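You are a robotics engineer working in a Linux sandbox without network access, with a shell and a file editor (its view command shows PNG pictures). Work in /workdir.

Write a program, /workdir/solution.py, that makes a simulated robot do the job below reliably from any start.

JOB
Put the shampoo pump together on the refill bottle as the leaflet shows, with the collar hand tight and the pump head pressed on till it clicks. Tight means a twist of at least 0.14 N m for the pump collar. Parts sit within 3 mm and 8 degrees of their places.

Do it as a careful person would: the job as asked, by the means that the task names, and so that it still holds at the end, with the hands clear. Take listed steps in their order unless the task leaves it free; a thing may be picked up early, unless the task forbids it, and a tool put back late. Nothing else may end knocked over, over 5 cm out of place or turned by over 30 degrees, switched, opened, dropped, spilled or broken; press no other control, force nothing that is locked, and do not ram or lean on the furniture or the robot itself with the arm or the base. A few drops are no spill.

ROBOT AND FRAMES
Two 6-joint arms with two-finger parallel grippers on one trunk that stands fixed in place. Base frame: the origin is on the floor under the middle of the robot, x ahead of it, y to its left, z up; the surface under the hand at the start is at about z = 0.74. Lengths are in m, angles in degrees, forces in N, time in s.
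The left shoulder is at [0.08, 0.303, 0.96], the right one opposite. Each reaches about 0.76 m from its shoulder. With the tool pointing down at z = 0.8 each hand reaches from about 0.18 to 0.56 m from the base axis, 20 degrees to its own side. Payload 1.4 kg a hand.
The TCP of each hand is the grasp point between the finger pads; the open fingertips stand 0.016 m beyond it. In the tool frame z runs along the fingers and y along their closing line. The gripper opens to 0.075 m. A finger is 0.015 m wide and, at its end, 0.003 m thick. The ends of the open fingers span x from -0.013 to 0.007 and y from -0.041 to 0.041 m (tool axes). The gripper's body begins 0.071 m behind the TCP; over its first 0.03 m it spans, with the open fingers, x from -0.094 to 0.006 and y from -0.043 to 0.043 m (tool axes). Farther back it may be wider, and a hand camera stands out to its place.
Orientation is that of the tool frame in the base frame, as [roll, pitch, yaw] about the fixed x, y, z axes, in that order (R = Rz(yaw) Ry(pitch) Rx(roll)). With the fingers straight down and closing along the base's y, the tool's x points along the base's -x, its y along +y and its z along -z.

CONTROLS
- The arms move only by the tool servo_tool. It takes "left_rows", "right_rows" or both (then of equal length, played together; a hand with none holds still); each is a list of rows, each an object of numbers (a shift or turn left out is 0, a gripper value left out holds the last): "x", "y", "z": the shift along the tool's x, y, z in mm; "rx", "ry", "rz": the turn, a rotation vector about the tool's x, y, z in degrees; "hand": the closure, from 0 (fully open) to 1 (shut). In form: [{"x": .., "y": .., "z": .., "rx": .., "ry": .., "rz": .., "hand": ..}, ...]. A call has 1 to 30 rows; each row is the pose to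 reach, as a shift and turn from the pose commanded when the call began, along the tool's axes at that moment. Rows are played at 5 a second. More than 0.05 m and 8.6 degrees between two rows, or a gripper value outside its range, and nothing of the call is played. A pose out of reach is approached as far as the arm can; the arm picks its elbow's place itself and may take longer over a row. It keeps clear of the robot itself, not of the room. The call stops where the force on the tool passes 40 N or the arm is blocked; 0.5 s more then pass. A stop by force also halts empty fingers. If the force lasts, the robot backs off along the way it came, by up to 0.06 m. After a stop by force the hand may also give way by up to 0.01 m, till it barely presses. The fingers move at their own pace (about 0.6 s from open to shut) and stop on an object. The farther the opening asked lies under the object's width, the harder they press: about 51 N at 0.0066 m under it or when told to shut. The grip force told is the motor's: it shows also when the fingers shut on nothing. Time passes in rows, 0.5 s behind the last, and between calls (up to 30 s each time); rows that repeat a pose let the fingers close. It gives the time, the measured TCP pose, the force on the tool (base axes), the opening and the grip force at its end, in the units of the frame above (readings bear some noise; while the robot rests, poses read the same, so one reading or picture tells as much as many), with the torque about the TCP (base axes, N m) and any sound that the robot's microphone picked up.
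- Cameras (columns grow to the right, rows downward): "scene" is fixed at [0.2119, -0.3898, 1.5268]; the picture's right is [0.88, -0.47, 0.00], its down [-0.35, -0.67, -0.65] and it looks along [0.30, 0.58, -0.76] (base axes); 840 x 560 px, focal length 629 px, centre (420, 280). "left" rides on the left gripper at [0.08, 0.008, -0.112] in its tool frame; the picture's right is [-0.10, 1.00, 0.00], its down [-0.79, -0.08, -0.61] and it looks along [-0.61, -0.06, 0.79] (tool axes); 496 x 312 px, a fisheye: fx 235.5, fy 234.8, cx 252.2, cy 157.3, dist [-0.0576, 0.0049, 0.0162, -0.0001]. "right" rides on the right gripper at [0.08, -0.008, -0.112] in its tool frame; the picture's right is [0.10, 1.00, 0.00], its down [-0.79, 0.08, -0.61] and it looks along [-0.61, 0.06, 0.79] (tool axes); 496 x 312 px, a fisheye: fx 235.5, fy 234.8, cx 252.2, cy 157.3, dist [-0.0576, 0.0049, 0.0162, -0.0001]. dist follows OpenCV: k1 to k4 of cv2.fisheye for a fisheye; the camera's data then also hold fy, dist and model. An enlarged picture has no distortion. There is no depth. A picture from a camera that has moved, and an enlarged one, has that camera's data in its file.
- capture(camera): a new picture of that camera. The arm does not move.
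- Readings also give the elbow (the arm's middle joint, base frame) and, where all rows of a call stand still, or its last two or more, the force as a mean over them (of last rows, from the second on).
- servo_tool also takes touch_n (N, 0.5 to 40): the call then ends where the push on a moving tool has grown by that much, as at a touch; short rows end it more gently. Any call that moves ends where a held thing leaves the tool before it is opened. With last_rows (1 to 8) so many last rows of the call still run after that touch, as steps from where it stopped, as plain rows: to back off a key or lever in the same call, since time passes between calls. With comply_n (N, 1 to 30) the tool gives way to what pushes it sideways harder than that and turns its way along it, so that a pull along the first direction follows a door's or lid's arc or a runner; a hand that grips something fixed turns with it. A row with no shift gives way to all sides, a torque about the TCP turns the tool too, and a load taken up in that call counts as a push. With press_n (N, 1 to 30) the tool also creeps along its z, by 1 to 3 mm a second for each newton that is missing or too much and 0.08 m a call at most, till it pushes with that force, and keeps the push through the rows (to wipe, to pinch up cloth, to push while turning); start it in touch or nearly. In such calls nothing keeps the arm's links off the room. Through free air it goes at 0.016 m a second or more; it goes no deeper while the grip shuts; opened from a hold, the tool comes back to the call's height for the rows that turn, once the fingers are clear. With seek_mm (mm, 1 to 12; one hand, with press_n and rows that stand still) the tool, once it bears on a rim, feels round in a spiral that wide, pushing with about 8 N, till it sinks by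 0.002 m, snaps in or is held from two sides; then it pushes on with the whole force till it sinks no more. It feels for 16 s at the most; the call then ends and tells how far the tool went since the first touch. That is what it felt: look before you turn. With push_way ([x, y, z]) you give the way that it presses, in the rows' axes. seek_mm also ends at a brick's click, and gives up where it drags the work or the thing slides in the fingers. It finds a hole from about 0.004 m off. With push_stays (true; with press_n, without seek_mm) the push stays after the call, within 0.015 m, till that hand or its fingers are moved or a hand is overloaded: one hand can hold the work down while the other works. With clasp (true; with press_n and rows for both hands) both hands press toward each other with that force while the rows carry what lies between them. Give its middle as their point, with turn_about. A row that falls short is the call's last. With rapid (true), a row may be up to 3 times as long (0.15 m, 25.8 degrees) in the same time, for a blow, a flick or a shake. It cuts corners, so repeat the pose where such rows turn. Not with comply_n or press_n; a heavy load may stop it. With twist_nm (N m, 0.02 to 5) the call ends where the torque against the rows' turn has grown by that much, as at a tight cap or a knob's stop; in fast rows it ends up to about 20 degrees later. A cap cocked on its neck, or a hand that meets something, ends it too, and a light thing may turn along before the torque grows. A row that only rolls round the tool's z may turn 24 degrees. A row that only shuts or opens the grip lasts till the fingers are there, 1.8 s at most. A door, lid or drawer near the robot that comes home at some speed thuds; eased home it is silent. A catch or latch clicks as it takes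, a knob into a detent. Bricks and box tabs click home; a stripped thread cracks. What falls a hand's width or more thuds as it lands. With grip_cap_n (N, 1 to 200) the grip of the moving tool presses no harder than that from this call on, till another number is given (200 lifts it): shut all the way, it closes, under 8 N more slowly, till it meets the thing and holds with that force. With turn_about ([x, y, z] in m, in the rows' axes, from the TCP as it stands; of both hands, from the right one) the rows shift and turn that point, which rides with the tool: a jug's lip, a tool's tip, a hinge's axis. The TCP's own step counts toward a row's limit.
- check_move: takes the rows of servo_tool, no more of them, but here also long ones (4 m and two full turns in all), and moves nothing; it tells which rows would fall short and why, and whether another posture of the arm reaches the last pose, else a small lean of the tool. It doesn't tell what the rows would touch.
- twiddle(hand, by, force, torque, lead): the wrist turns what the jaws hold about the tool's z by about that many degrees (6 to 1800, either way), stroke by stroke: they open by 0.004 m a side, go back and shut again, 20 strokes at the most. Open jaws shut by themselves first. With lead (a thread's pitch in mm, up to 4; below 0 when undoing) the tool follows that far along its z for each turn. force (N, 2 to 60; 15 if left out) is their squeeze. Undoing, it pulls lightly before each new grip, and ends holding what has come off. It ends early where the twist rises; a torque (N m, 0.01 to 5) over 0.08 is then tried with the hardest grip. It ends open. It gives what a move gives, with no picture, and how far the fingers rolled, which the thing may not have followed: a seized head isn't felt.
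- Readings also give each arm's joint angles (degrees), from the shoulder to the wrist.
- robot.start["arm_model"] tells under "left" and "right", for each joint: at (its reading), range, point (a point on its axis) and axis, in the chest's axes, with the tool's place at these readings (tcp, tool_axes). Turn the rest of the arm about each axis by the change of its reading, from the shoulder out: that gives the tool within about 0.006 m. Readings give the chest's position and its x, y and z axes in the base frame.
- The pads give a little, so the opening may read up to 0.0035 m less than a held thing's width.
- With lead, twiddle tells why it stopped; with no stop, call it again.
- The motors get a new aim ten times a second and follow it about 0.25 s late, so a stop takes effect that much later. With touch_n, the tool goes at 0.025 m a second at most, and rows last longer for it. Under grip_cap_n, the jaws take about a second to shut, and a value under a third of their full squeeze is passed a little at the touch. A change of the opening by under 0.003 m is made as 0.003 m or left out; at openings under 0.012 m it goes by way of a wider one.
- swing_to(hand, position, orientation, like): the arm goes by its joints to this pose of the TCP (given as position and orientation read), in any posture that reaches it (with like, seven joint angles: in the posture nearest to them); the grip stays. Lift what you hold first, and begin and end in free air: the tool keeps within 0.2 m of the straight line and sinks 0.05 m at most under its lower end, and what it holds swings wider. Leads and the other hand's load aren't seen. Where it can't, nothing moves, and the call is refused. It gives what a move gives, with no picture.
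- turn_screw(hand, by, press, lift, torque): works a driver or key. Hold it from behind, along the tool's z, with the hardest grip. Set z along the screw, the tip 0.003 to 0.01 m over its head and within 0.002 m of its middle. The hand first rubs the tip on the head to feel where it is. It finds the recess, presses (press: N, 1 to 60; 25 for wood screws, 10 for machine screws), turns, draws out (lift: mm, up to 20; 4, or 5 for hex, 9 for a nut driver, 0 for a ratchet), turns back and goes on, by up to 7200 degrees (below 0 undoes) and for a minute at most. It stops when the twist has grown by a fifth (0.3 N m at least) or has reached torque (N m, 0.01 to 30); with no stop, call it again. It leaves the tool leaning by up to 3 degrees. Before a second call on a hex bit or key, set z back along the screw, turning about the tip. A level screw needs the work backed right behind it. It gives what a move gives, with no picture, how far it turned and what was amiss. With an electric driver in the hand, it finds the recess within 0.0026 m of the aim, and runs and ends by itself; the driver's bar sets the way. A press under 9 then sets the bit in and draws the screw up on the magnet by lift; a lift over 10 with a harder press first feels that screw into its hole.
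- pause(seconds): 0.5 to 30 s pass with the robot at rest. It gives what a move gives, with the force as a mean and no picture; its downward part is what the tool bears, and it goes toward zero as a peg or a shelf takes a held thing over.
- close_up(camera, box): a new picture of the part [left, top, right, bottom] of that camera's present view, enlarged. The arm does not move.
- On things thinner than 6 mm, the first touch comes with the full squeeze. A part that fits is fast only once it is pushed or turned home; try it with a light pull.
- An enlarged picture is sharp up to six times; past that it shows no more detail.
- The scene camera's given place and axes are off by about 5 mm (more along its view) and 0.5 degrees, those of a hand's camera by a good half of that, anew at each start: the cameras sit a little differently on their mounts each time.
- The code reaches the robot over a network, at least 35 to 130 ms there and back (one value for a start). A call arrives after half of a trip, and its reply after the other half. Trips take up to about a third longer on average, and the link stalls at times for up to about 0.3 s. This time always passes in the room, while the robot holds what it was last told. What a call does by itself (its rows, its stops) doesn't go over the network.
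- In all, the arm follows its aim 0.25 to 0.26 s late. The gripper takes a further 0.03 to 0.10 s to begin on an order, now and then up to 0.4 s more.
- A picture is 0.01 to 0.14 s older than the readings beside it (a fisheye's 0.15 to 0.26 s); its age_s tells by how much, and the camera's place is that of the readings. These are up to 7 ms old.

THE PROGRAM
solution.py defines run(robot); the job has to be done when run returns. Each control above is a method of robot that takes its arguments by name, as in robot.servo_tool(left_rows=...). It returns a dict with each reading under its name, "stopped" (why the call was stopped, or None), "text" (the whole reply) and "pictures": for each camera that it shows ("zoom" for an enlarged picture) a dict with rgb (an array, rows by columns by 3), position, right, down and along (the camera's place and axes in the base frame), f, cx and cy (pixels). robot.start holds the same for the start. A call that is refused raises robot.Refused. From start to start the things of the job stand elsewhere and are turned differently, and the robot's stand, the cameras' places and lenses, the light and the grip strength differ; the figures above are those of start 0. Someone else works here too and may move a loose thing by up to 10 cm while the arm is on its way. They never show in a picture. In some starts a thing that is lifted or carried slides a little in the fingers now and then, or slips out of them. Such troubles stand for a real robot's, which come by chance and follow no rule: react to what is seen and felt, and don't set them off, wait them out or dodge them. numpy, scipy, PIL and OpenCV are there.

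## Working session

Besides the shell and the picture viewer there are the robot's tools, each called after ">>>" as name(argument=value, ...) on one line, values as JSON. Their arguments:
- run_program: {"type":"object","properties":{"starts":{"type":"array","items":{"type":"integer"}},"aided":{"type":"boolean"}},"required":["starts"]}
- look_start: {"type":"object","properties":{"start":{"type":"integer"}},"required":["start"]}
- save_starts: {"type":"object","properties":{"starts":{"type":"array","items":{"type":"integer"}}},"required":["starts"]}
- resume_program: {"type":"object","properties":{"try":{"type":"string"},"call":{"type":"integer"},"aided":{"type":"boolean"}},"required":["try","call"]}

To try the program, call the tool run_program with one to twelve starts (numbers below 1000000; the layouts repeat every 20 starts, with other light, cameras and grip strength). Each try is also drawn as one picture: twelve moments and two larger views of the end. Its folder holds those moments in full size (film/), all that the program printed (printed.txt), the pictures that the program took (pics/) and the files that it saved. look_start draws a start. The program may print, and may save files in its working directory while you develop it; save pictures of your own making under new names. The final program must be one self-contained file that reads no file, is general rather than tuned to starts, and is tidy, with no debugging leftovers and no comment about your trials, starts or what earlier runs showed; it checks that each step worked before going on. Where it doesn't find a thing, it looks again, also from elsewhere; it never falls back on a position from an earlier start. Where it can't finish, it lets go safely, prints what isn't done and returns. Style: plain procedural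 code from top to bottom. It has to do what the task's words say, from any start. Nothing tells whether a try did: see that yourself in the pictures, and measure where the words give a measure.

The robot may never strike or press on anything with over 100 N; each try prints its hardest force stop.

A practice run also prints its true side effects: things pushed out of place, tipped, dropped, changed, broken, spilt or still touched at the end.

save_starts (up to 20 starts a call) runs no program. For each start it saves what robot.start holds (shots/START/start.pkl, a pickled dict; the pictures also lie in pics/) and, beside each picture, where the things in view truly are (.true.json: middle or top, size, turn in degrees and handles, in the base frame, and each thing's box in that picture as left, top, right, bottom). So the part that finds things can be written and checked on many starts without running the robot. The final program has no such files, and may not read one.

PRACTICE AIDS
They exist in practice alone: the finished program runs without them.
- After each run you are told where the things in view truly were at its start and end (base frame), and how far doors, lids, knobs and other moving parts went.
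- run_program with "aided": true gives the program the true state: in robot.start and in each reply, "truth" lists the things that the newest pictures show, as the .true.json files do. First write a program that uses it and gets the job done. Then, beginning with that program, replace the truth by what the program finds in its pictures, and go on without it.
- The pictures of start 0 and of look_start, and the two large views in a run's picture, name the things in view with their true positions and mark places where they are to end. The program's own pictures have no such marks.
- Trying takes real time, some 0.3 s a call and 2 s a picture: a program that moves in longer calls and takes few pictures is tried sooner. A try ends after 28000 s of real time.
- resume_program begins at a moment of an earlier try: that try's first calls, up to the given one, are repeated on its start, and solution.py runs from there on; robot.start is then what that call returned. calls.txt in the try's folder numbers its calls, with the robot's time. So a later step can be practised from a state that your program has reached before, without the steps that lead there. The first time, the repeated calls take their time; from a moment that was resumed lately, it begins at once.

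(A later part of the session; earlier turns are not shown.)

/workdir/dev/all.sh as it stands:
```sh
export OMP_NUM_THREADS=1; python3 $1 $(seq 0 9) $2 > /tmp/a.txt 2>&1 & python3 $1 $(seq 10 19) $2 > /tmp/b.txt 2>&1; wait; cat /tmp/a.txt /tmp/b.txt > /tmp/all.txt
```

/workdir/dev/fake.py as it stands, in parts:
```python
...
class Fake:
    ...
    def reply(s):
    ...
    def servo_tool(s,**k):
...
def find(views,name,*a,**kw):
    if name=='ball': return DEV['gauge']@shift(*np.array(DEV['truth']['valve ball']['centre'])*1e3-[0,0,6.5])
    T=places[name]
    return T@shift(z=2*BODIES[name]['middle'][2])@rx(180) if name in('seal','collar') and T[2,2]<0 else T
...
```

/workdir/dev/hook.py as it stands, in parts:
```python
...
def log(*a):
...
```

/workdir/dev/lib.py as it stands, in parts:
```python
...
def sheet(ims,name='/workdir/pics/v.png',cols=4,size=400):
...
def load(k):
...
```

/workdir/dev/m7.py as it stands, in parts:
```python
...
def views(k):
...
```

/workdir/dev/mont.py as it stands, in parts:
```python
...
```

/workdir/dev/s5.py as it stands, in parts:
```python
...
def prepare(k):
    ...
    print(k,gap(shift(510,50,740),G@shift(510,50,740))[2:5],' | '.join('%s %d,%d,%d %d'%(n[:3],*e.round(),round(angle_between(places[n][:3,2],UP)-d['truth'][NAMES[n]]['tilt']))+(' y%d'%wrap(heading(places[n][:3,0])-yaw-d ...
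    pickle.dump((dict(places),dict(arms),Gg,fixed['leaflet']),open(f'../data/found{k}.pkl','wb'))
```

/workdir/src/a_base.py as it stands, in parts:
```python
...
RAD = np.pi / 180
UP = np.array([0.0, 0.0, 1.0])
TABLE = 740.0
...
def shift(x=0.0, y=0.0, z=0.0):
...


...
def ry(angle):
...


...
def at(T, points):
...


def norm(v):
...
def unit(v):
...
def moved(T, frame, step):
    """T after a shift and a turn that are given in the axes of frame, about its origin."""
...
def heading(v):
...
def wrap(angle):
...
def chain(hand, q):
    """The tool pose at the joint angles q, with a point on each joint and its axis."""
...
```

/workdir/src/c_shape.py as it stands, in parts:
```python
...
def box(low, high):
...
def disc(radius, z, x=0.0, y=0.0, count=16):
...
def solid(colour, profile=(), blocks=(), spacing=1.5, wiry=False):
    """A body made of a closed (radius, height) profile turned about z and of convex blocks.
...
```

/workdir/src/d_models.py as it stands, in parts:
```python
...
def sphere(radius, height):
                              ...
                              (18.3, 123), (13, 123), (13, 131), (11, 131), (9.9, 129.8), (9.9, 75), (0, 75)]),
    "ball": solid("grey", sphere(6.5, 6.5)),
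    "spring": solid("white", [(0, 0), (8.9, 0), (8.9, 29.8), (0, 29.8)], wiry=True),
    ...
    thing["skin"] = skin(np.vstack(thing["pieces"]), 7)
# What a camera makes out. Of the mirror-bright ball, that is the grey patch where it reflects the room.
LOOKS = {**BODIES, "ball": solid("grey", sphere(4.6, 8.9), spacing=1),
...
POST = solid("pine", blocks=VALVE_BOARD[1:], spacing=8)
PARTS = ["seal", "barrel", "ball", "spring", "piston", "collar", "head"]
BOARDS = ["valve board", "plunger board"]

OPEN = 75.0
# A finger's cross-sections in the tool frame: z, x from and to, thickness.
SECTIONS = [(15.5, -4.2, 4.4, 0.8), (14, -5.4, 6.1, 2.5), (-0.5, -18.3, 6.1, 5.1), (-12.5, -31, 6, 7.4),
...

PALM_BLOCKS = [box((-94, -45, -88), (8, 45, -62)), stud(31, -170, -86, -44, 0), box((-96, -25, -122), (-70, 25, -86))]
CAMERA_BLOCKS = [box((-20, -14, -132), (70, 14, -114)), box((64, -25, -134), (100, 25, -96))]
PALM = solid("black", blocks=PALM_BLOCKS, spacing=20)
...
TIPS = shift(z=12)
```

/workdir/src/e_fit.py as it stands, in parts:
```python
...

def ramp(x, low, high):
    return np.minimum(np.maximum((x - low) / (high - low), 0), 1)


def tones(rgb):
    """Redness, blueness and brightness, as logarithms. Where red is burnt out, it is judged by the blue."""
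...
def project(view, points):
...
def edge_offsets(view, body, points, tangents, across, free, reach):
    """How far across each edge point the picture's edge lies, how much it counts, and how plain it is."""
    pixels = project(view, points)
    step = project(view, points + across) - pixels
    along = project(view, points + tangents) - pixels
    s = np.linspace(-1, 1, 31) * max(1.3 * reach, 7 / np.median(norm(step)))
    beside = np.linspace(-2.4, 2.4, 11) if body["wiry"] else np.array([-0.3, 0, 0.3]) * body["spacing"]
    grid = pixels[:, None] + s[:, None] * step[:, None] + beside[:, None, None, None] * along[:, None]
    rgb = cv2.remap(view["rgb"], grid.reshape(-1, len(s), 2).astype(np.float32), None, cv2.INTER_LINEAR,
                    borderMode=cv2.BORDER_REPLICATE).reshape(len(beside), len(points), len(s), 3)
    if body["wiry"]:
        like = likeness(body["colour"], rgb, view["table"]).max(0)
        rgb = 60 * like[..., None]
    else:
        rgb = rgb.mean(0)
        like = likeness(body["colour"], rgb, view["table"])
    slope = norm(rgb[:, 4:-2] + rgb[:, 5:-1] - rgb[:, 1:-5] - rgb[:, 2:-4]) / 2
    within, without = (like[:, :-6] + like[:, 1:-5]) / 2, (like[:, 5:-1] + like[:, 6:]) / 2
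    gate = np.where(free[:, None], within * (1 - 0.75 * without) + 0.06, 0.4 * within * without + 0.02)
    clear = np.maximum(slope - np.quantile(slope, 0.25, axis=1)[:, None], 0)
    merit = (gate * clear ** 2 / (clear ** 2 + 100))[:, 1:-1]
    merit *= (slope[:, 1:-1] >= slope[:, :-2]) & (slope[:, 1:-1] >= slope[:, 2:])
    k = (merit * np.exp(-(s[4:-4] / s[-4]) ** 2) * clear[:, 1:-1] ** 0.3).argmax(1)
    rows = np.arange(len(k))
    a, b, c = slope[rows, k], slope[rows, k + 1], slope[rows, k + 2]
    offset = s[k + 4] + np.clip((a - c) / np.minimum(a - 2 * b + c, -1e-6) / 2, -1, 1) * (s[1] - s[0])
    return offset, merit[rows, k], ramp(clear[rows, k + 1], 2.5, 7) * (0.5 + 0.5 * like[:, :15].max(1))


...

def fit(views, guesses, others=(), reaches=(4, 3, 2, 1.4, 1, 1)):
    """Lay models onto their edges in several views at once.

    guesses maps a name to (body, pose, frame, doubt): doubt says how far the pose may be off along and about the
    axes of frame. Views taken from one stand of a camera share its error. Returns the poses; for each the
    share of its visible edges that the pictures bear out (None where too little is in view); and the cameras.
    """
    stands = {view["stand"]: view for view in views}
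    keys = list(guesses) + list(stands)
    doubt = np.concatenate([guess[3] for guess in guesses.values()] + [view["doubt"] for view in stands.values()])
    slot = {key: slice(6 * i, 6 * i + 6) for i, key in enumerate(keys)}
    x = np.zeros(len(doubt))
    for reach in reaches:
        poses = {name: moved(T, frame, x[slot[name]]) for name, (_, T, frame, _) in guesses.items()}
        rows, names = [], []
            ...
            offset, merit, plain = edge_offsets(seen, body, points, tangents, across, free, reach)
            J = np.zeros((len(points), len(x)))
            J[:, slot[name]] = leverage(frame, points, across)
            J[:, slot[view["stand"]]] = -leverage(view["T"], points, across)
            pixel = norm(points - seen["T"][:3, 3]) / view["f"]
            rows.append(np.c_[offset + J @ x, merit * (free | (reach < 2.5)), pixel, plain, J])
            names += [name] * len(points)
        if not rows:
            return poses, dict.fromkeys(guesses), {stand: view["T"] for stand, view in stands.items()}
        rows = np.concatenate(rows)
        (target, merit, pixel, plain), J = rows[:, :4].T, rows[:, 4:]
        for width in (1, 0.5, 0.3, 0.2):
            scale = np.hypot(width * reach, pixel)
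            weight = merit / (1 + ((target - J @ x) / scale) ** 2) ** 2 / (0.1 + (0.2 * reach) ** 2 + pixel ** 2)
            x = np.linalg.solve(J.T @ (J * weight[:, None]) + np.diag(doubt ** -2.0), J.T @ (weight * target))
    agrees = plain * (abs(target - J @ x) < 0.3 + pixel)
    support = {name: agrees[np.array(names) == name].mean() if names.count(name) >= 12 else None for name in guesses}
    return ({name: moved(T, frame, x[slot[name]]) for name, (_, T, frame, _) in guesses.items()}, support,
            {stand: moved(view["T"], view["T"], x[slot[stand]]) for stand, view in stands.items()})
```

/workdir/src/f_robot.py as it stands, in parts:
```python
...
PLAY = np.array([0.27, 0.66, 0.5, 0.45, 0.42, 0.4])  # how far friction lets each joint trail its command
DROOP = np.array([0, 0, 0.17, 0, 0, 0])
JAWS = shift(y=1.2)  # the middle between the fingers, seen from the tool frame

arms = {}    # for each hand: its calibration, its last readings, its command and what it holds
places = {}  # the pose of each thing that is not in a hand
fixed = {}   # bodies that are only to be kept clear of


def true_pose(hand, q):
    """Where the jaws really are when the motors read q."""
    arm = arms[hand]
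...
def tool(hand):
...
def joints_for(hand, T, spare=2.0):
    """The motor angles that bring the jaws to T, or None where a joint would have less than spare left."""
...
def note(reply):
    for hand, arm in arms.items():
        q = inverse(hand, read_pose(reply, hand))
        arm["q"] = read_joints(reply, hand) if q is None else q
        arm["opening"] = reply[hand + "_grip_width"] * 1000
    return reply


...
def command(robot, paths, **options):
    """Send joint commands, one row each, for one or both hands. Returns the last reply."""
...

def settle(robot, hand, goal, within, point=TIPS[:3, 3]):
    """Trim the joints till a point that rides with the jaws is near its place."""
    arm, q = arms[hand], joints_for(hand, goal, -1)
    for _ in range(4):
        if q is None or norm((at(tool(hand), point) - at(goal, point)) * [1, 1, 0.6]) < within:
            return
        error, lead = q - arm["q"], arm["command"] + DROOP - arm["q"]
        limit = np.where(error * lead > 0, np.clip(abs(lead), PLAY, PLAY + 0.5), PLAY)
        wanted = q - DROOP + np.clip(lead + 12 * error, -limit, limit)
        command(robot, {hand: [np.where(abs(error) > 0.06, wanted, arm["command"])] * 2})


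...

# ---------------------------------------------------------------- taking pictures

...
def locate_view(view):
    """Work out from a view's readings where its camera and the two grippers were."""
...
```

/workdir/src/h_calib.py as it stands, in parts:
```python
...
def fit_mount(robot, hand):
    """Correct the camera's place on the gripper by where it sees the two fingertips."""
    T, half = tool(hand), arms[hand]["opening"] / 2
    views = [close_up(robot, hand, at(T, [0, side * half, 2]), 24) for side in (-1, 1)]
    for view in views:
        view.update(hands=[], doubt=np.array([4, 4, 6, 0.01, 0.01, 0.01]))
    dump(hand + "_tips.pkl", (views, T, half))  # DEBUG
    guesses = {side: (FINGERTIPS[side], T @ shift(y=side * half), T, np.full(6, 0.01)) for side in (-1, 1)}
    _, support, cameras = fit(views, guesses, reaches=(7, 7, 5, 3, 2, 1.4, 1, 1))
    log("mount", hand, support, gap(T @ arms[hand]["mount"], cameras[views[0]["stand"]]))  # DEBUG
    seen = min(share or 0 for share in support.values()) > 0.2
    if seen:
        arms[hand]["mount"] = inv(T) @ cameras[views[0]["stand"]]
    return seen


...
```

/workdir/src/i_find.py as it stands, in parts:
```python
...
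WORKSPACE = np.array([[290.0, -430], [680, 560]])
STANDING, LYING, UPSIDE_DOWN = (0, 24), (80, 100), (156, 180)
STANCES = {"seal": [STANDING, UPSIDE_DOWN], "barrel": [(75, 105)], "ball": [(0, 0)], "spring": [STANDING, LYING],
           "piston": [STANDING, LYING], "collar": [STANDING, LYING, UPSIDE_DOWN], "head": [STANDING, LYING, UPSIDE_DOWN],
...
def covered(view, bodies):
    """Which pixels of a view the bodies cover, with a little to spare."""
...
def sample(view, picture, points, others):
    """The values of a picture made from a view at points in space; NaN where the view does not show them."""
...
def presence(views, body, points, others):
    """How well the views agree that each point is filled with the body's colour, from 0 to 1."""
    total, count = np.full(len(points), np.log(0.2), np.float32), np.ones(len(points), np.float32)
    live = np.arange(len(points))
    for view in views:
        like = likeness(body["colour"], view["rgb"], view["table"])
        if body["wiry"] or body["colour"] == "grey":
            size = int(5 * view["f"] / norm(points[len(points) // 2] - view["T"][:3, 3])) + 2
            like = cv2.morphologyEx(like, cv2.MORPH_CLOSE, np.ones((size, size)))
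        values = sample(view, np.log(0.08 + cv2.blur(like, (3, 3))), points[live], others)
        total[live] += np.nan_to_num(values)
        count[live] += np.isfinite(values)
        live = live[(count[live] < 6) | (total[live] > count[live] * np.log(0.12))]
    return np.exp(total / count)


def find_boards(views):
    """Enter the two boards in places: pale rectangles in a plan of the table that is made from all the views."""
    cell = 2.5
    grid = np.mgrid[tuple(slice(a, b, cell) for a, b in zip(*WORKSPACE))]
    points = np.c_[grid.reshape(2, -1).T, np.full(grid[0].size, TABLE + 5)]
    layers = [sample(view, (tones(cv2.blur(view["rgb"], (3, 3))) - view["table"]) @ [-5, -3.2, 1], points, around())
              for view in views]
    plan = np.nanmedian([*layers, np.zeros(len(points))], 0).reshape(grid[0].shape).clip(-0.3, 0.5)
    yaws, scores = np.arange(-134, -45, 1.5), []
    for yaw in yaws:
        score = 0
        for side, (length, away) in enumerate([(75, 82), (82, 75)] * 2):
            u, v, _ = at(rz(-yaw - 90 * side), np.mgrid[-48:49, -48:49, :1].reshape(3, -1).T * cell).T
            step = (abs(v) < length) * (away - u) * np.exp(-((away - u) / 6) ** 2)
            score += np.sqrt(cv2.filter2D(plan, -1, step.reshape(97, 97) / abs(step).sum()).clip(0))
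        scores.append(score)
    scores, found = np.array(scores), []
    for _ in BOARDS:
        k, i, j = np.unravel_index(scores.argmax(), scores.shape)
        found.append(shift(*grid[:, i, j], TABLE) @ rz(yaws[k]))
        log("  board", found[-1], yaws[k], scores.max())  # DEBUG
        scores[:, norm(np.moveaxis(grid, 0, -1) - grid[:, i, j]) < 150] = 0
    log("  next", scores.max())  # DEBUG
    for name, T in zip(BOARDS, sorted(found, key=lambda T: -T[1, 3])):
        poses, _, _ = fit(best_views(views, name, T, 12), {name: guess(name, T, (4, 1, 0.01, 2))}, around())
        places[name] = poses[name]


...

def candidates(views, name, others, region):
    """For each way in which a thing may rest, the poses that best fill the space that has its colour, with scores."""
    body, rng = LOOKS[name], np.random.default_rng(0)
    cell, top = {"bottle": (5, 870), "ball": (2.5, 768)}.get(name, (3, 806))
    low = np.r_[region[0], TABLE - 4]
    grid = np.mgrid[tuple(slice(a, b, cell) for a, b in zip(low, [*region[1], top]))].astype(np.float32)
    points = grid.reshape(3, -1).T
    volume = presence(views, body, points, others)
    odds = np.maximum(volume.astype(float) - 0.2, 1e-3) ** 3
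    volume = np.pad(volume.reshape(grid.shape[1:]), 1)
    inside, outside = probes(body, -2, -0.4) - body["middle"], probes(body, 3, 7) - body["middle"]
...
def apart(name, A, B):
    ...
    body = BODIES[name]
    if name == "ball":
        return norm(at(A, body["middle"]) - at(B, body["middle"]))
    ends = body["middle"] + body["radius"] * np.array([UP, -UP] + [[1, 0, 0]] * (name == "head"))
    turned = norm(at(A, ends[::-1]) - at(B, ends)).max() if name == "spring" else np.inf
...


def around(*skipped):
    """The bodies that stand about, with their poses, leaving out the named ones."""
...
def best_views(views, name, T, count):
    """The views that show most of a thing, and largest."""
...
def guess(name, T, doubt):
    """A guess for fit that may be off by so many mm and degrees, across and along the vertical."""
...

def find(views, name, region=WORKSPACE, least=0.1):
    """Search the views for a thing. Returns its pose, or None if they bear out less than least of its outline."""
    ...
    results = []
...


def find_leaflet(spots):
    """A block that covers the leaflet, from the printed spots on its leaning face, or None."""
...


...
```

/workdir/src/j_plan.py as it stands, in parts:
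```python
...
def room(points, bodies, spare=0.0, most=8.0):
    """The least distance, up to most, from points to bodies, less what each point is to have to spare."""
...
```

```bash
cd /workdir/dev && cat > b1.py <<'E'
from s5 import *
ims=[]
for k in map(int,sys.argv[1:]):
    d,V=prepare(k);P,A,Gg,L=pickle.load(open(f'../data/found{k}.pkl','rb'))
    tr=at(Gg,np.array(d['truth']['valve ball']['centre'])*1e3)
    arms.update(A)
    for v in V: locate_view(v)
    for c in [tr]+([at(P['ball'],[0,0,6.5])] if 'ball' in P and norm(at(P['ball'],[0,0,6.5])-tr)>10 else []):
        row=[]
        for v in sorted(V,key=lambda v:norm(v['T'][:3,3]-c)/v['f']):
            u=project(v,c);r=16*v['f']/norm(v['T'][:3,3]-c)
            if (u>r).all() and (u<495-r).all() and not covered(v,v['hands'])[int(u[1]),int(u[0])]:
                M=np.array([[r/60,0,u[0]-r],[0,r/60,u[1]-r]]);t=cv2.warpAffine(v['rgb'],M,(120,120),flags=cv2.INTER_CUBIC|cv2.WARP_INVERSE_MAP)
                cv2.putText(t,f'{k} {r/16*13:.0f}px',(2,10),0,.35,(255,255,255),1);row.append(t)
        ims+=(row+[np.zeros((120,120,3),np.uint8)]*12)[:12]
sheet(ims,cols=12,size=120)
E
python3 b1.py 2 4 6 11 13 14 0
```

```text
(no output)
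```

View /workdir/pics/v.png

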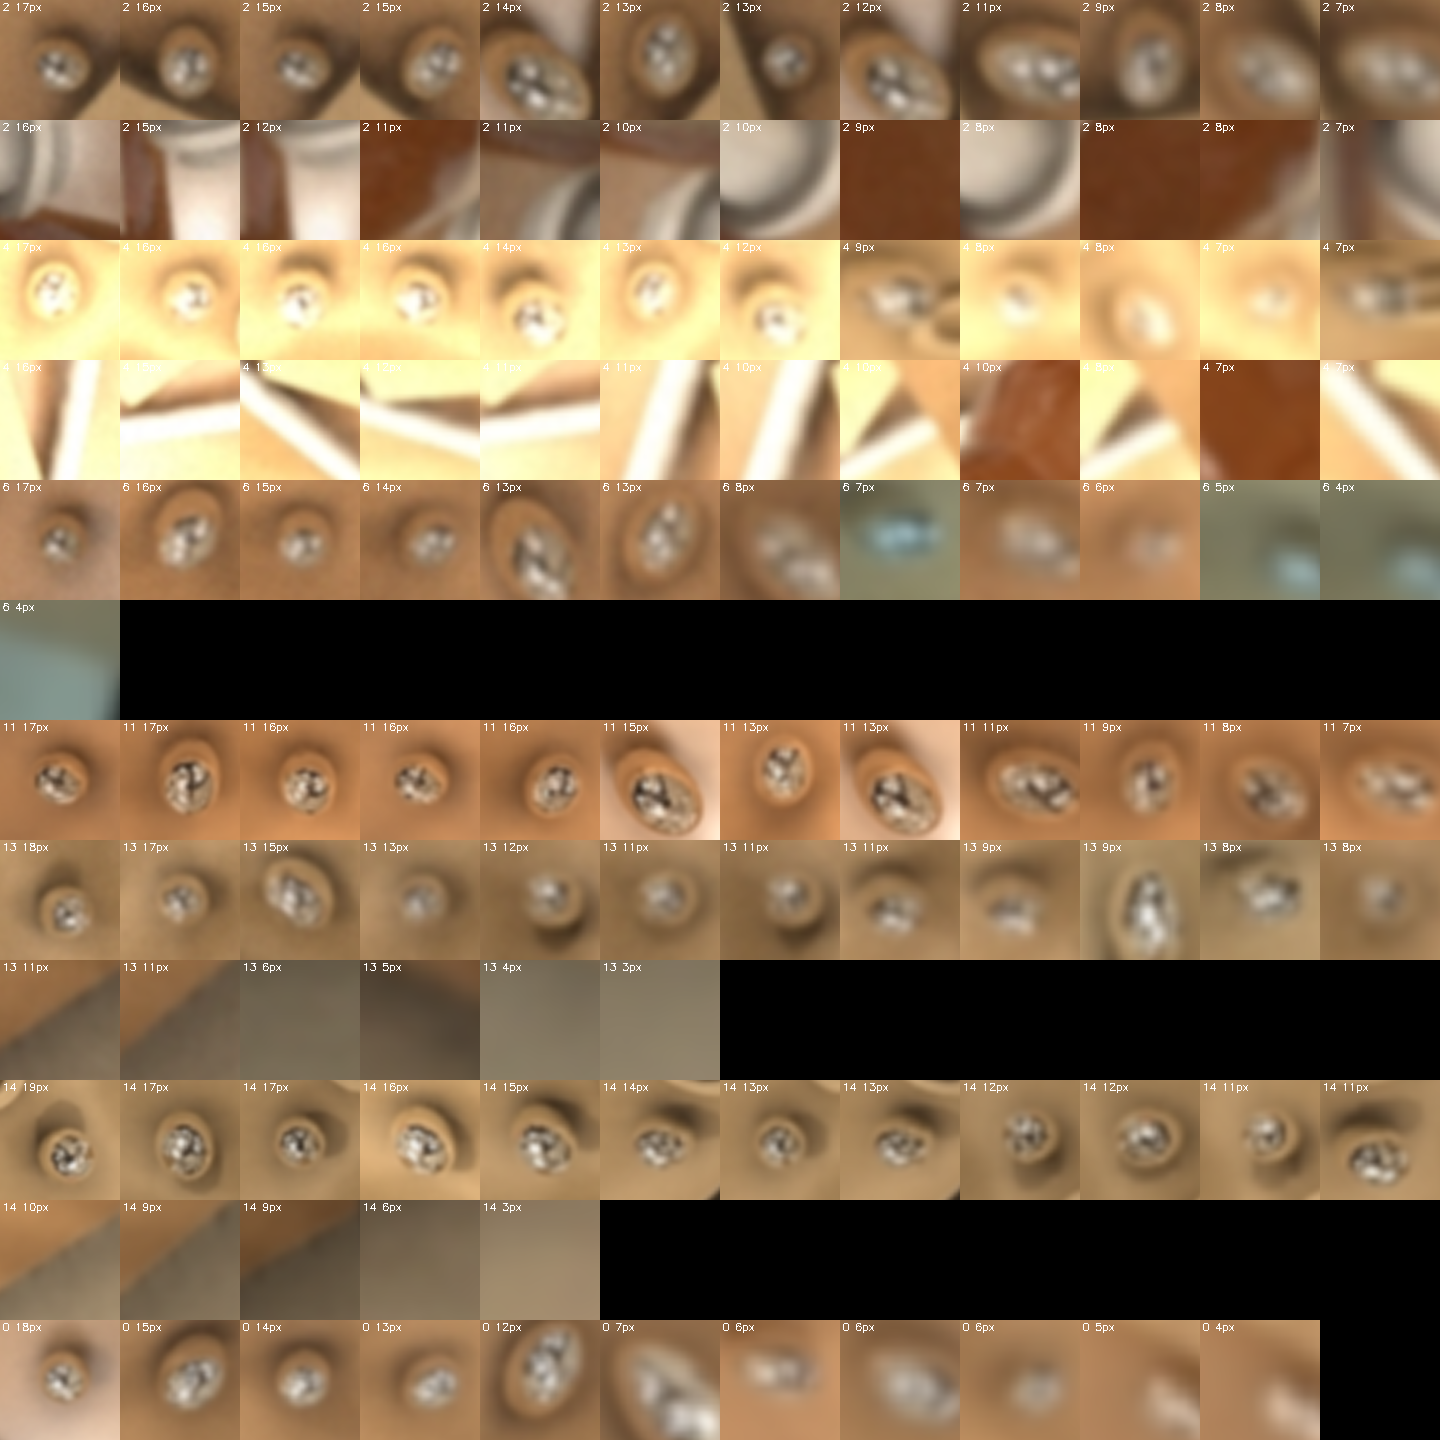

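```bash
cd /workdir && python3 - <<'E'
import pickle,glob
keys=set()
for f in glob.glob('runs/01[12]_start*/dyn.pkl'):
    d=pickle.load(open(f,'rb'))
    for c in d:
        keys|=set(c[3])
        if 'heard' in c[3]['text']: print(f,c[0],c[1],{k:v for k,v in c[3].items() if not k.startswith(('left','right','chest','text'))})
print(keys)
E
ls runs/012_start9; grep -v "^.* candidate" runs/012_start9/log.txt | tail -22 | cut -c1-420; grep -n -i -e ball -e heard runs/011_start9/log.txt | cut -c1-260
```

```text
runs/011_start16/dyn.pkl 137 servo_tool {'stopped': None, 'time': 228.1, 'heard': 'thud'}
{'right_position', 'left_orientation', 'left_joint angles', 'right_grip_width', "right joints allow a turn about the tool's z of", 'the left forearm leant on something, up to 10 N', "left joints allow a turn about the tool's z of", 'chest position', 'chest axes', 'left_wrist_torque', 'left_finger_force', 'stopped in row 19 (left hand)', 'right_orientation', 'right_force', 'stops so far', 'left_elbow', 'text', 'stopped in row 8 (left hand)', 'right_wrist_torque', 'heard', 'left_mean force', 'left_force', 'left_grip_width', 'right_joint angles', 'right_mean force', 'left_position', 'right_elbow', 'time', 'right_finger_force', 'stopped'}
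calls.txt
dyn.pkl
film
film.png
log.txt
ov
pics
printed.txt
solution.py
45 86s refit collar 0.36 [-0.22  3.33 -0.1   0.29  0.07 -0.03]
46 88s at grasp [-1.7  -0.02 -1.76  0.01  0.12  0.23]
47 90s gripped 44.30 18.60
50 96s measure collar {collar: 0.65, bottle: 0.19} held [ 0.46 -1.15 -0.06  0.38  1.65  0.78] base [ 1.26  1.5   1.66 -0.04  0.03 -0.  ]
50 96s Traceback (most recent call last):
  File "solution.py", line 1673, in g
    try: f(Spy(robot))
         ~^^^^^^^^^^^^
  File "solution.py", line 1738, in run
    thread(robot,modes[START]) if START in modes else friction(robot)
    ~~~~~~^^^^^^^^^^^^^^^^^^^^
  File "solution.py", line 1709, in thread
    hand=fetch(robot,'collar');line_up(robot,hand,'collar',134,2);lower(robot,hand,'collar',124,110)
                               ~~~~~~~^^^^^^^^^^^^^^^^^^^^^^^^^^^
  File "solution.py", line 1550, in line_up
    measure(robot, hand, name, stands * (turn == 0), 1 if turn == 0 else 0.4)
    ~~~~~~~^^^^^^^^^^^^^^^^^^^^^^^^^^^^^^^^^^^^^^^^^^^^^^^^^^^^^^^^^^^^^^^^^^
  File "solution.py", line 1444, in measure
    raise RuntimeError(f"the {base} is not where it was")
RuntimeError: the bottle is not where it was

50 96s real 390.49 cpu 10.64
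52:126 202s   candidate ball <[397.6 320.1 739.9] z[0. 0. 1.] y-172> 0.40 <[398.  319.9 739.7] z[-0.  0.  1.] y-172> 0.60
53:126 202s    TRUTH ball [410. 322. 746.] tilt 0 yaw -83.00 z [ 0. 13.] age 0 err [-0.58  0.43  0.24] tilt 0.00 
54:126 202s grasp ball left 7.62 [5.02, 2.60] lean -0.00 h 18.00 [13, 29.00]
55:129 208s refit ball 0.74 [ 1.46 -0.3   0.06 -0.   -0.   -0.  ]
56:135 213s refit ball 0.62 [-0.81  0.25 -0.05 -0.   -0.   -0.  ]
59:143 229s measure ball {ball: 0.24, barrel: 0.87} held [-0.59 -0.42  0.19  0.    0.    0.  ] base [ 0.45 -2.45  0.64 -0.01 -0.01  0.  ]
61:148 233s measure ball {ball: 0.24, barrel: 0.86} held [ 0.02  0.01 -0.01 -0.   -0.   -0.  ] base [ 0.23 -0.03  0.34 -0.    0.01 -0.  ]
66:156 240s    TRUTH ball [382.  -3. 884.] tilt 5 yaw 124.00 z [137. 152.] age 0 
70:160 242s    TRUTH ball [383.  -3. 827.] tilt 5 yaw 124.00 z [80. 95.] age 2 err [-0.26 -3.21  5.38] tilt 0.00 
71:160 242s CHECKPOINT ball
88:200 307s    TRUTH ball [383.  -3. 827.] tilt 5 yaw 124.00 z [80. 95.] age 1 err [-1.87 -2.74  5.91] tilt 0.00 
109:246 375s    TRUTH ball [383.  -3. 827.] tilt 5 yaw 124.00 z [80. 95.] age 47 err [ 0.8  -0.04  5.49] tilt 0.00 
132:282 433s    TRUTH ball [383.  -3. 827.] tilt 5 yaw 124.00 z [80. 95.] age 83 err [0.72 0.82 6.27] tilt 0.00 
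```

```bash
cd /workdir && ls runs/011_start9/ov | grep jpg | tr '\n' ' '; python3 dev/mont.py 390 "011s9:*fit_ball" "011s9:*fit_spring_"
```

```text
0009_find_bottle.jpg 0012_fit_bottle.jpg 0018_fit_bottle.jpg 0038_find_seal.jpg 0041_fit_seal.jpg 0047_fit_seal.jpg 0060_fit_seal_bottle.jpg 0079_find_barrel.jpg 0082_fit_barrel.jpg 0088_fit_barrel.jpg 0099_fit_barrel_seal.jpg 0107_fit_barrel_seal.jpg 0126_find_ball.jpg 0129_fit_ball.jpg 0135_fit_ball.jpg 0143_fit_ball_barrel.jpg 0148_fit_ball_barrel.jpg 0166_find_spring.jpg 0169_fit_spring.jpg 0175_fit_spring.jpg 0188_fit_spring_barrel.jpg 0207_find_piston.jpg 0210_fit_piston.jpg 0216_fit_piston.jpg 0227_fit_piston_barrel.jpg 0234_fit_piston_barrel.jpg 0253_find_collar.jpg 0256_fit_collar.jpg 0262_fit_collar.jpg 0270_fit_collar_barrel.jpg 
```

View /workdir/pics/v.png

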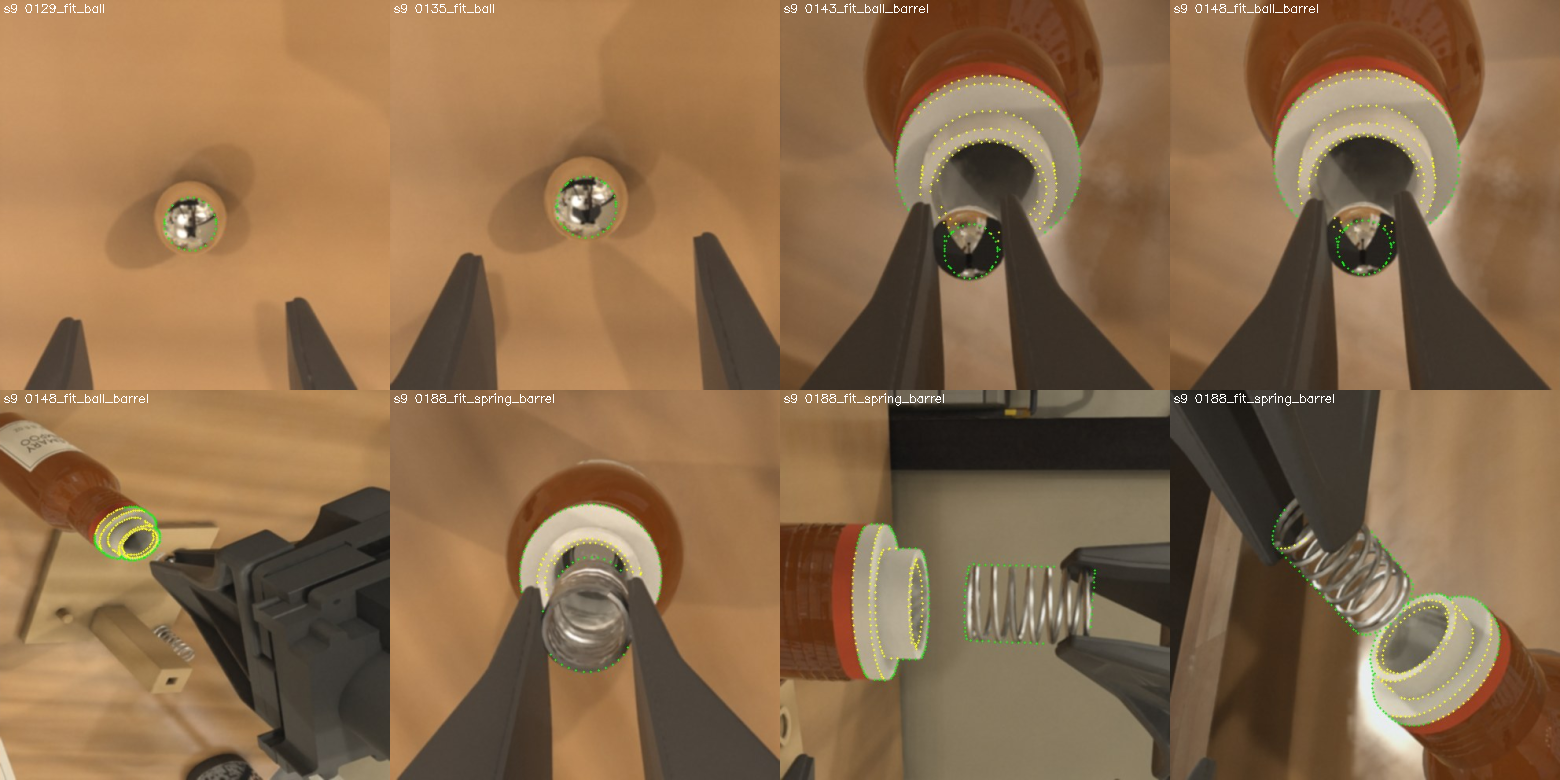

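```bash
cd /workdir && cp -r src src_old1 && python3 - <<'E'
import re
def edit(f,pairs):
    s=open(f).read()
    for a,b in pairs:
        assert s.count(a)==1,(f,a,s.count(a))
        s=s.replace(a,b)
    open(f,'w').write(s)
edit('src/d_models.py',[
('"ball": solid("grey", sphere(6.5, 6.5)),','"ball": solid("black", sphere(6.5, 6.5)),'),
('# What a camera makes out. Of the mirror-bright ball, that is the grey patch where it reflects the room.',
 '# What a camera makes out of a lying thing. Of the mirror-bright ball, that is the patch where it reflects the room.'),
('CAMERA_BLOCKS = [box((-20, -14, -132), (70, 14, -114)), box((64, -25, -134), (100, 25, -96))]',
 'CAMERA_BLOCKS = [box((-20, -14, -130), (78, 14, -114)), at(shift(87, 0, -121.5) @ ry(-37.5), box(-CUBE, CUBE))]'),
('PALM_BLOCKS = [','CUBE = np.array([15.5, 23, 15.5])\nPALM_BLOCKS = ['),
('BOARDS = ["valve board", "plunger board"]\n','BOARDS = ["valve board", "plunger board"]\nLABEL = 71.0  # how far the label reaches round the bottle to either side of its middle\nDECK = solid("black", blocks=[box((-80, -415, TABLE), (162, 415, 893))], spacing=100)  # what the arms stand on\n'),
])
edit('src/e_fit.py',[
('''    share of its visible edges that the pictures bear out (None where too little is in view); and the cameras.
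''','''    share of its visible edges that the pictures bear out; and the cameras.
'''),
('return poses, dict.fromkeys(guesses), {stand','return poses, dict.fromkeys(guesses, 0), {stand'),
('if names.count(name) >= 12 else None for','if names.count(name) >= 12 else 0 for'),
('reaches=(4, 3, 2, 1.4, 1, 1)):','reaches=(5, 4, 3, 2, 1.4, 1, 1)):'),
])
open('src/e_fit.py','a').write('''

def fit_hard(views, guesses, others, name, tries=14):
    """Fit, and start anew from farther off for as long as the pictures do not bear out the named thing well."""
    body, T, frame, doubt = guesses[name]
    best = fit(views, guesses, others)
    needed = best[1][name] + 0.08
    for step in np.random.default_rng(0).normal(size=(tries, 6)) * 2 * doubt:
        if best[1][name] > WELL_SEEN:
            break
        result = fit(views, guesses | {name: (body, moved(T, frame, step), frame, doubt)}, others)
        if result[1][name] > needed:
            best, needed = result, result[1][name]
    return best
''')
edit('src/e_fit.py',[('''def ramp(x, low, high):''','''SEEN, WELL_SEEN = 0.4, 0.58  # shares of a thing's edges that the pictures bear out


def ramp(x, low, high):''')])
edit('src/h_calib.py',[('min(share or 0 for share in support.values()) > 0.2','min(support.values()) > 0.25')])
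s=open('src/f_robot.py').read()
a=s.index('def settle(');b=s.index('# ---------------------------------------------------------------- taking pictures')
s=s[:a]+'''def settle(robot, hand, goal, point):
    """Shake the joints free of their friction till a point that rides with the jaws is near its place."""
    q, bias = joints_for(hand, goal, -1), 0
    for _ in range(4):
        if q is None or norm((at(tool(hand), point) - at(goal, point)) * [1, 1, 0.3]) < 0.7:
            return
        command(robot, {hand: list(q - DROOP + bias + SHAKE)})
        bias += 0.5 * (q - arms[hand]["q"])


def pressing(hand, T, force):
    """The joint angles to aim at for the fingertips at T to press straight down with a force."""
    q = joints_for(hand, T, -30)
    T, points, axes = chain(hand, q)
    return q - force * np.cross(axes, at(T, TIPS[:3, 3]) - points)[:, 2] / 1000 / STIFFNESS


def jaws(robot, hand, opening, force=0):
    """Open the jaws to a width, or shut them with a force."""
    options = {"grip_cap_n": force} if force else {}
    rows = [{"hand": float(np.clip(1 - opening / OPEN, 0, 1))}] * (4 if force else 1)
    arms[hand]["shut"] = bool(force)
    return note(robot.servo_tool(**{hand + "_rows": rows}, **options))


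'''+s[b:]
open('src/f_robot.py','w').write(s)
edit('src/f_robot.py',[
('DROOP = np.array([0, 0, 0.17, 0, 0, 0])\n','''DROOP = np.array([0, 0, 0.17, 0, 0, 0])
SHAKE = np.outer([1.6, -1.35, 1.1, -0.85, 0.6, -0.35, 0], PLAY * [1, 1, -1, 1, 1, 1])
STIFFNESS = np.array([80, 80, 80, 10, 10, 10]) * RAD  # N m per degree
'''),
('''arms = {}    # for each hand: its calibration, its last readings, its command and what it holds
places = {}  # the pose of each thing that is not in a hand
fixed = {}   # bodies that are only to be kept clear of
''','''arms = {}           # for each hand: its calibration, its last readings, its command and what it holds
places = {}         # the pose of each thing that is not in a hand
unsure = set()      # things that have to be looked for before they are taken
built = ["bottle"]  # the bottle and the parts that are on it
fixed = {}          # bodies that are only to be kept clear of
sounds = []         # what the microphone has picked up
'''),
('''        arm["opening"] = reply[hand + "_grip_width"] * 1000
''','''        arm["opening"] = reply[hand + "_grip_width"] * 1000
    sounds.append(str(reply.get("heard", "")))
'''),
])
s=open('src/i_find.py').read()
a=s.index('def find_boards(');b=s.index('    yaws, scores = np.arange')
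s=s[:a]+'''def plan_view(views, mix, region, cell, height, others):
    """What the views agree on for a level plane, as a mix of tones. Returns its grid and the values there."""
    grid = np.mgrid[tuple(slice(a, b, cell) for a, b in zip(*region))]
    points = np.c_[grid.reshape(2, -1).T, np.full(grid[0].size, height)]
    layers = np.array([sample(view, (tones(cv2.blur(view["rgb"], (3, 3))) - view["table"]) @ mix, points, others)
                       for view in views])
    layers[0, np.isnan(layers).all(0)] = 0
    return grid, np.nanmedian(layers, 0).reshape(grid[0].shape), np.isfinite(layers).sum(0).reshape(grid[0].shape)


def find_boards(views):
    """Enter the two boards in places: pale rectangles in a plan of the table that is made from all the views."""
    cell = 2.5
    grid, plan, _ = plan_view(views, [-5, -3.2, 1], WORKSPACE, cell, TABLE + 5, around())
    plan = plan.clip(-0.3, 0.5)
'''+s[b:]
a=s.index('def candidates(')
s=s[:a]+'''def glints(views, others, region):
    """Poses for the ball, with scores: small cool patches that have warm wood all round them."""
    ring = (abs(norm(np.moveaxis(np.mgrid[-7:8, -7:8], 0, -1)) - 6) < 0.6).astype(np.uint8)
    found = []
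    for floor in (TABLE, TABLE + 8):
        grid, cool, count = plan_view(views, [-1, 1, 0], region + [[-12], [12]], 1.5, floor + 8.5, others)
        score = (cv2.blur(cool, (4, 4)) - cv2.dilate(cool, ring)) * (count > 1)
        peaks = np.argwhere(score == cv2.dilate(score, np.ones((15, 15))))
        found += [(shift(*grid[:, i, j], floor), score[i, j]) for i, j in peaks]
    return sorted(found, key=lambda item: -item[1])[:4]


'''+s[a:]
a=s.index('def find(views');b=s.index('def find_leaflet')
s=s[:a]+'''def find(views, name, region=WORKSPACE):
    """Search the views for a thing. Returns its likeliest pose and the share of its edges that they bear out."""
    others = around(name, *BOARDS) + [(POST, places[BOARDS[0]], 1)]
    doubt = {"bottle": (5, 3, 0.3, 0.01), "ball": (3, 3, 0.01, 0.01)}.get(name, (4, 3, 12, 12))
    results = [(0, None, 0)]
    for T, score in glints(views, others, region) if name == "ball" else candidates(views, name, others, region):
        if score > 0.05:
            poses, support, _ = fit(best_views(views, name, T, 8), {name: guess(name, T, doubt)}, around(name))
            log("  candidate", name, T, score, poses[name], support[name])  # DEBUG
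            results.append((support[name] ** 2 * score, poses[name], support[name]))
    return max(results, key=lambda result: result[0])[1:]


def label_yaw(views, T):
    """How the bottle at T is turned, from the two upright edges of its label, and how plain these are."""
    cameras = fit(views, {"bottle": guess("bottle", T, (0.01, 0.01, 0.01, 0.01))}, around("bottle"))[2]
    out, heights = disc(1, 0, count=360), np.arange(26, 66, 2.0)
    points = T[:3, 3] + 28.7 * out + heights[:, None, None] * UP
    steps = []
    for view in views:
        view = dict(view, T=cameras[view["stand"]])
        light = sample(view, tones(view["rgb"])[..., 2], points.reshape(-1, 3), around(*built, *BOARDS))
        light = light.reshape(len(heights), -1)
        light[:, (unit(view["T"][:3, 3] - points[0]) * out).sum(1) < 0.25] = np.nan
        step = sum(np.roll(light, -k, 1) - np.roll(light, k, 1) for k in (1, 2, 3, 4)) / 4
        steps.append(np.median(np.nan_to_num(step), 0))
    steps = np.mean(steps, 0)
    score = np.roll(steps, int(LABEL)) - np.roll(steps, -int(LABEL))
    return score.argmax() + 90.0, score.max()


'''+s[b:]
s=s.replace('''{"bottle": (5, 870), "ball": (2.5, 768)}.get(name, (3, 806))''','''(5, 870) if name == "bottle" else (3, 806)''')
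s=s.replace('''if body["wiry"] or body["colour"] == "grey":''','''if body["wiry"]:''')
s=s.replace('''    if name == "ball":
        return norm(at(A, body["middle"]) - at(B, body["middle"]))
''','')
s=s.replace('''"barrel": [(75, 105)], "ball": [(0, 0)], "spring"''','''"barrel": [(75, 105)], "spring"''')
open('src/i_find.py','w').write(s)
E
cd dev && cat > b2.py <<'E'
from s5 import *
for k in map(int,sys.argv[1:]):
    d,V=prepare(k);P,A,Gg,L=pickle.load(open(f'../data/found{k}.pkl','rb'))
    tr=at(Gg,np.array(d['truth']['valve ball']['centre'])*1e3)
    arms.update(A);places.update(P);places.pop('ball',0);fixed['leaflet']=L
    for v in V: locate_view(v)
    t=time.time();others = around('ball', *BOARDS) + [(POST, places[BOARDS[0]], 1)]
    G=glints(V,others,WORKSPACE);T,s=find(V,'ball')
    y,pl=label_yaw(best_views(V,'bottle',places['bottle'],8),places['bottle'])
    print(k,[(round(norm(at(T,[0,0,6.5])-tr)),round(float(s),2)) for T,s in G],None if T is None else at(T,[0,0,6.5])-tr,round(s,2),'t %.1f'%(time.time()-t),'label %.1f %.2f'%(wrap(y-heading(Gg[:3,0])-d['truth']['refill bottle']['yaw']),pl),flush=True)
E
bash all.sh b2.py; cat /tmp/all.txt
```

```text
0 [(2, 0.27), (11, 0.19), (439, 0.09), (601, 0.05)] [-0.94  2.31  0.35] 0.73 t 9.2 label -0.7 0.30
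1 [(1, 0.36), (10, 0.2), (273, 0.2), (447, 0.03)] [-0.28 -0.01  1.03] 0.7 t 7.6 label 0.7 0.52
2 [(3, 0.31), (9, 0.19), (128, 0.05), (173, 0.05)] [-0.51  1.96  1.31] 0.62 t 10.7 label -0.7 0.26
3 [(12, 0.15), (2, 0.15), (316, 0.05), (358, 0.04)] [-1.1   1.38  0.37] 0.64 t 9.0 label 0.8 0.43
4 [(1, 0.23), (276, 0.11), (479, 0.06), (278, 0.06)] [-2.15 -0.09  1.86] 0.51 t 8.9 label -1.1 0.43
5 [(1, 0.31), (10, 0.11), (346, 0.09), (179, 0.07)] [-1.18 -0.77  0.43] 0.64 t 9.6 label 0.6 0.60
6 [(1, 0.3), (10, 0.15), (216, 0.14), (727, 0.11)] [-0.    0.22  0.21] 0.61 t 8.0 label 0.1 0.50
7 [(1, 0.37), (9, 0.24), (258, 0.06), (397, 0.03)] [0.67 0.89 0.72] 0.74 t 8.8 label -0.3 0.20
8 [(2, 0.25), (10, 0.16), (586, 0.06), (239, 0.03)] [-0.78 -1.56  1.05] 0.73 t 8.6 label -0.3 0.43
9 [(1, 0.36), (389, 0.18), (9, 0.18), (385, 0.15)] [-0.65 -0.04 -0.01] 0.6 t 9.0 label -0.5 0.56
10 [(1, 0.37), (9, 0.22), (526, 0.18), (526, 0.05)] [-0.02 -0.13  0.24] 0.69 t 9.6 label 0.4 0.66
11 [(1, 0.35), (9, 0.16), (264, 0.07), (356, 0.06)] [-0.41  1.32  1.17] 0.69 t 9.5 label 1.4 0.60
12 [(1, 0.34), (9, 0.17), (402, 0.11), (574, 0.07)] [ 0.15 -0.31  0.01] 0.6 t 9.1 label 1.6 0.60
13 [(1, 0.23), (9, 0.11), (140, 0.08), (424, 0.07)] [ 0.31 -0.66 -1.05] 0.57 t 9.0 label 1.5 0.44
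14 [(1, 0.23), (400, 0.19), (160, 0.07), (230, 0.04)] [ 0.33 -0.48  0.55] 0.46 t 8.6 label 0.9 0.54
15 [(1, 0.34), (233, 0.14), (9, 0.13), (302, 0.1)] [-0.52  0.17  0.74] 0.62 t 9.2 label 0.0 0.53
16 [(2, 0.22), (10, 0.16), (279, 0.12), (116, 0.05)] [-1.43 -0.39 -0.03] 0.49 t 10.6 label -0.5 0.50
17 [(1, 0.38), (9, 0.21), (103, 0.1), (101, 0.1)] [-0.87  0.69  1.12] 0.7 t 8.2 label -0.5 0.52
18 [(1, 0.31), (314, 0.16), (239, 0.11), (9, 0.1)] [-0.46 -0.05  0.67] 0.67 t 8.9 label -0.1 0.54
19 [(1, 0.31), (79, 0.18), (10, 0.16), (279, 0.05)] [-0.81  0.38  0.09] 0.74 t 10.0 label -0.4 0.67
```

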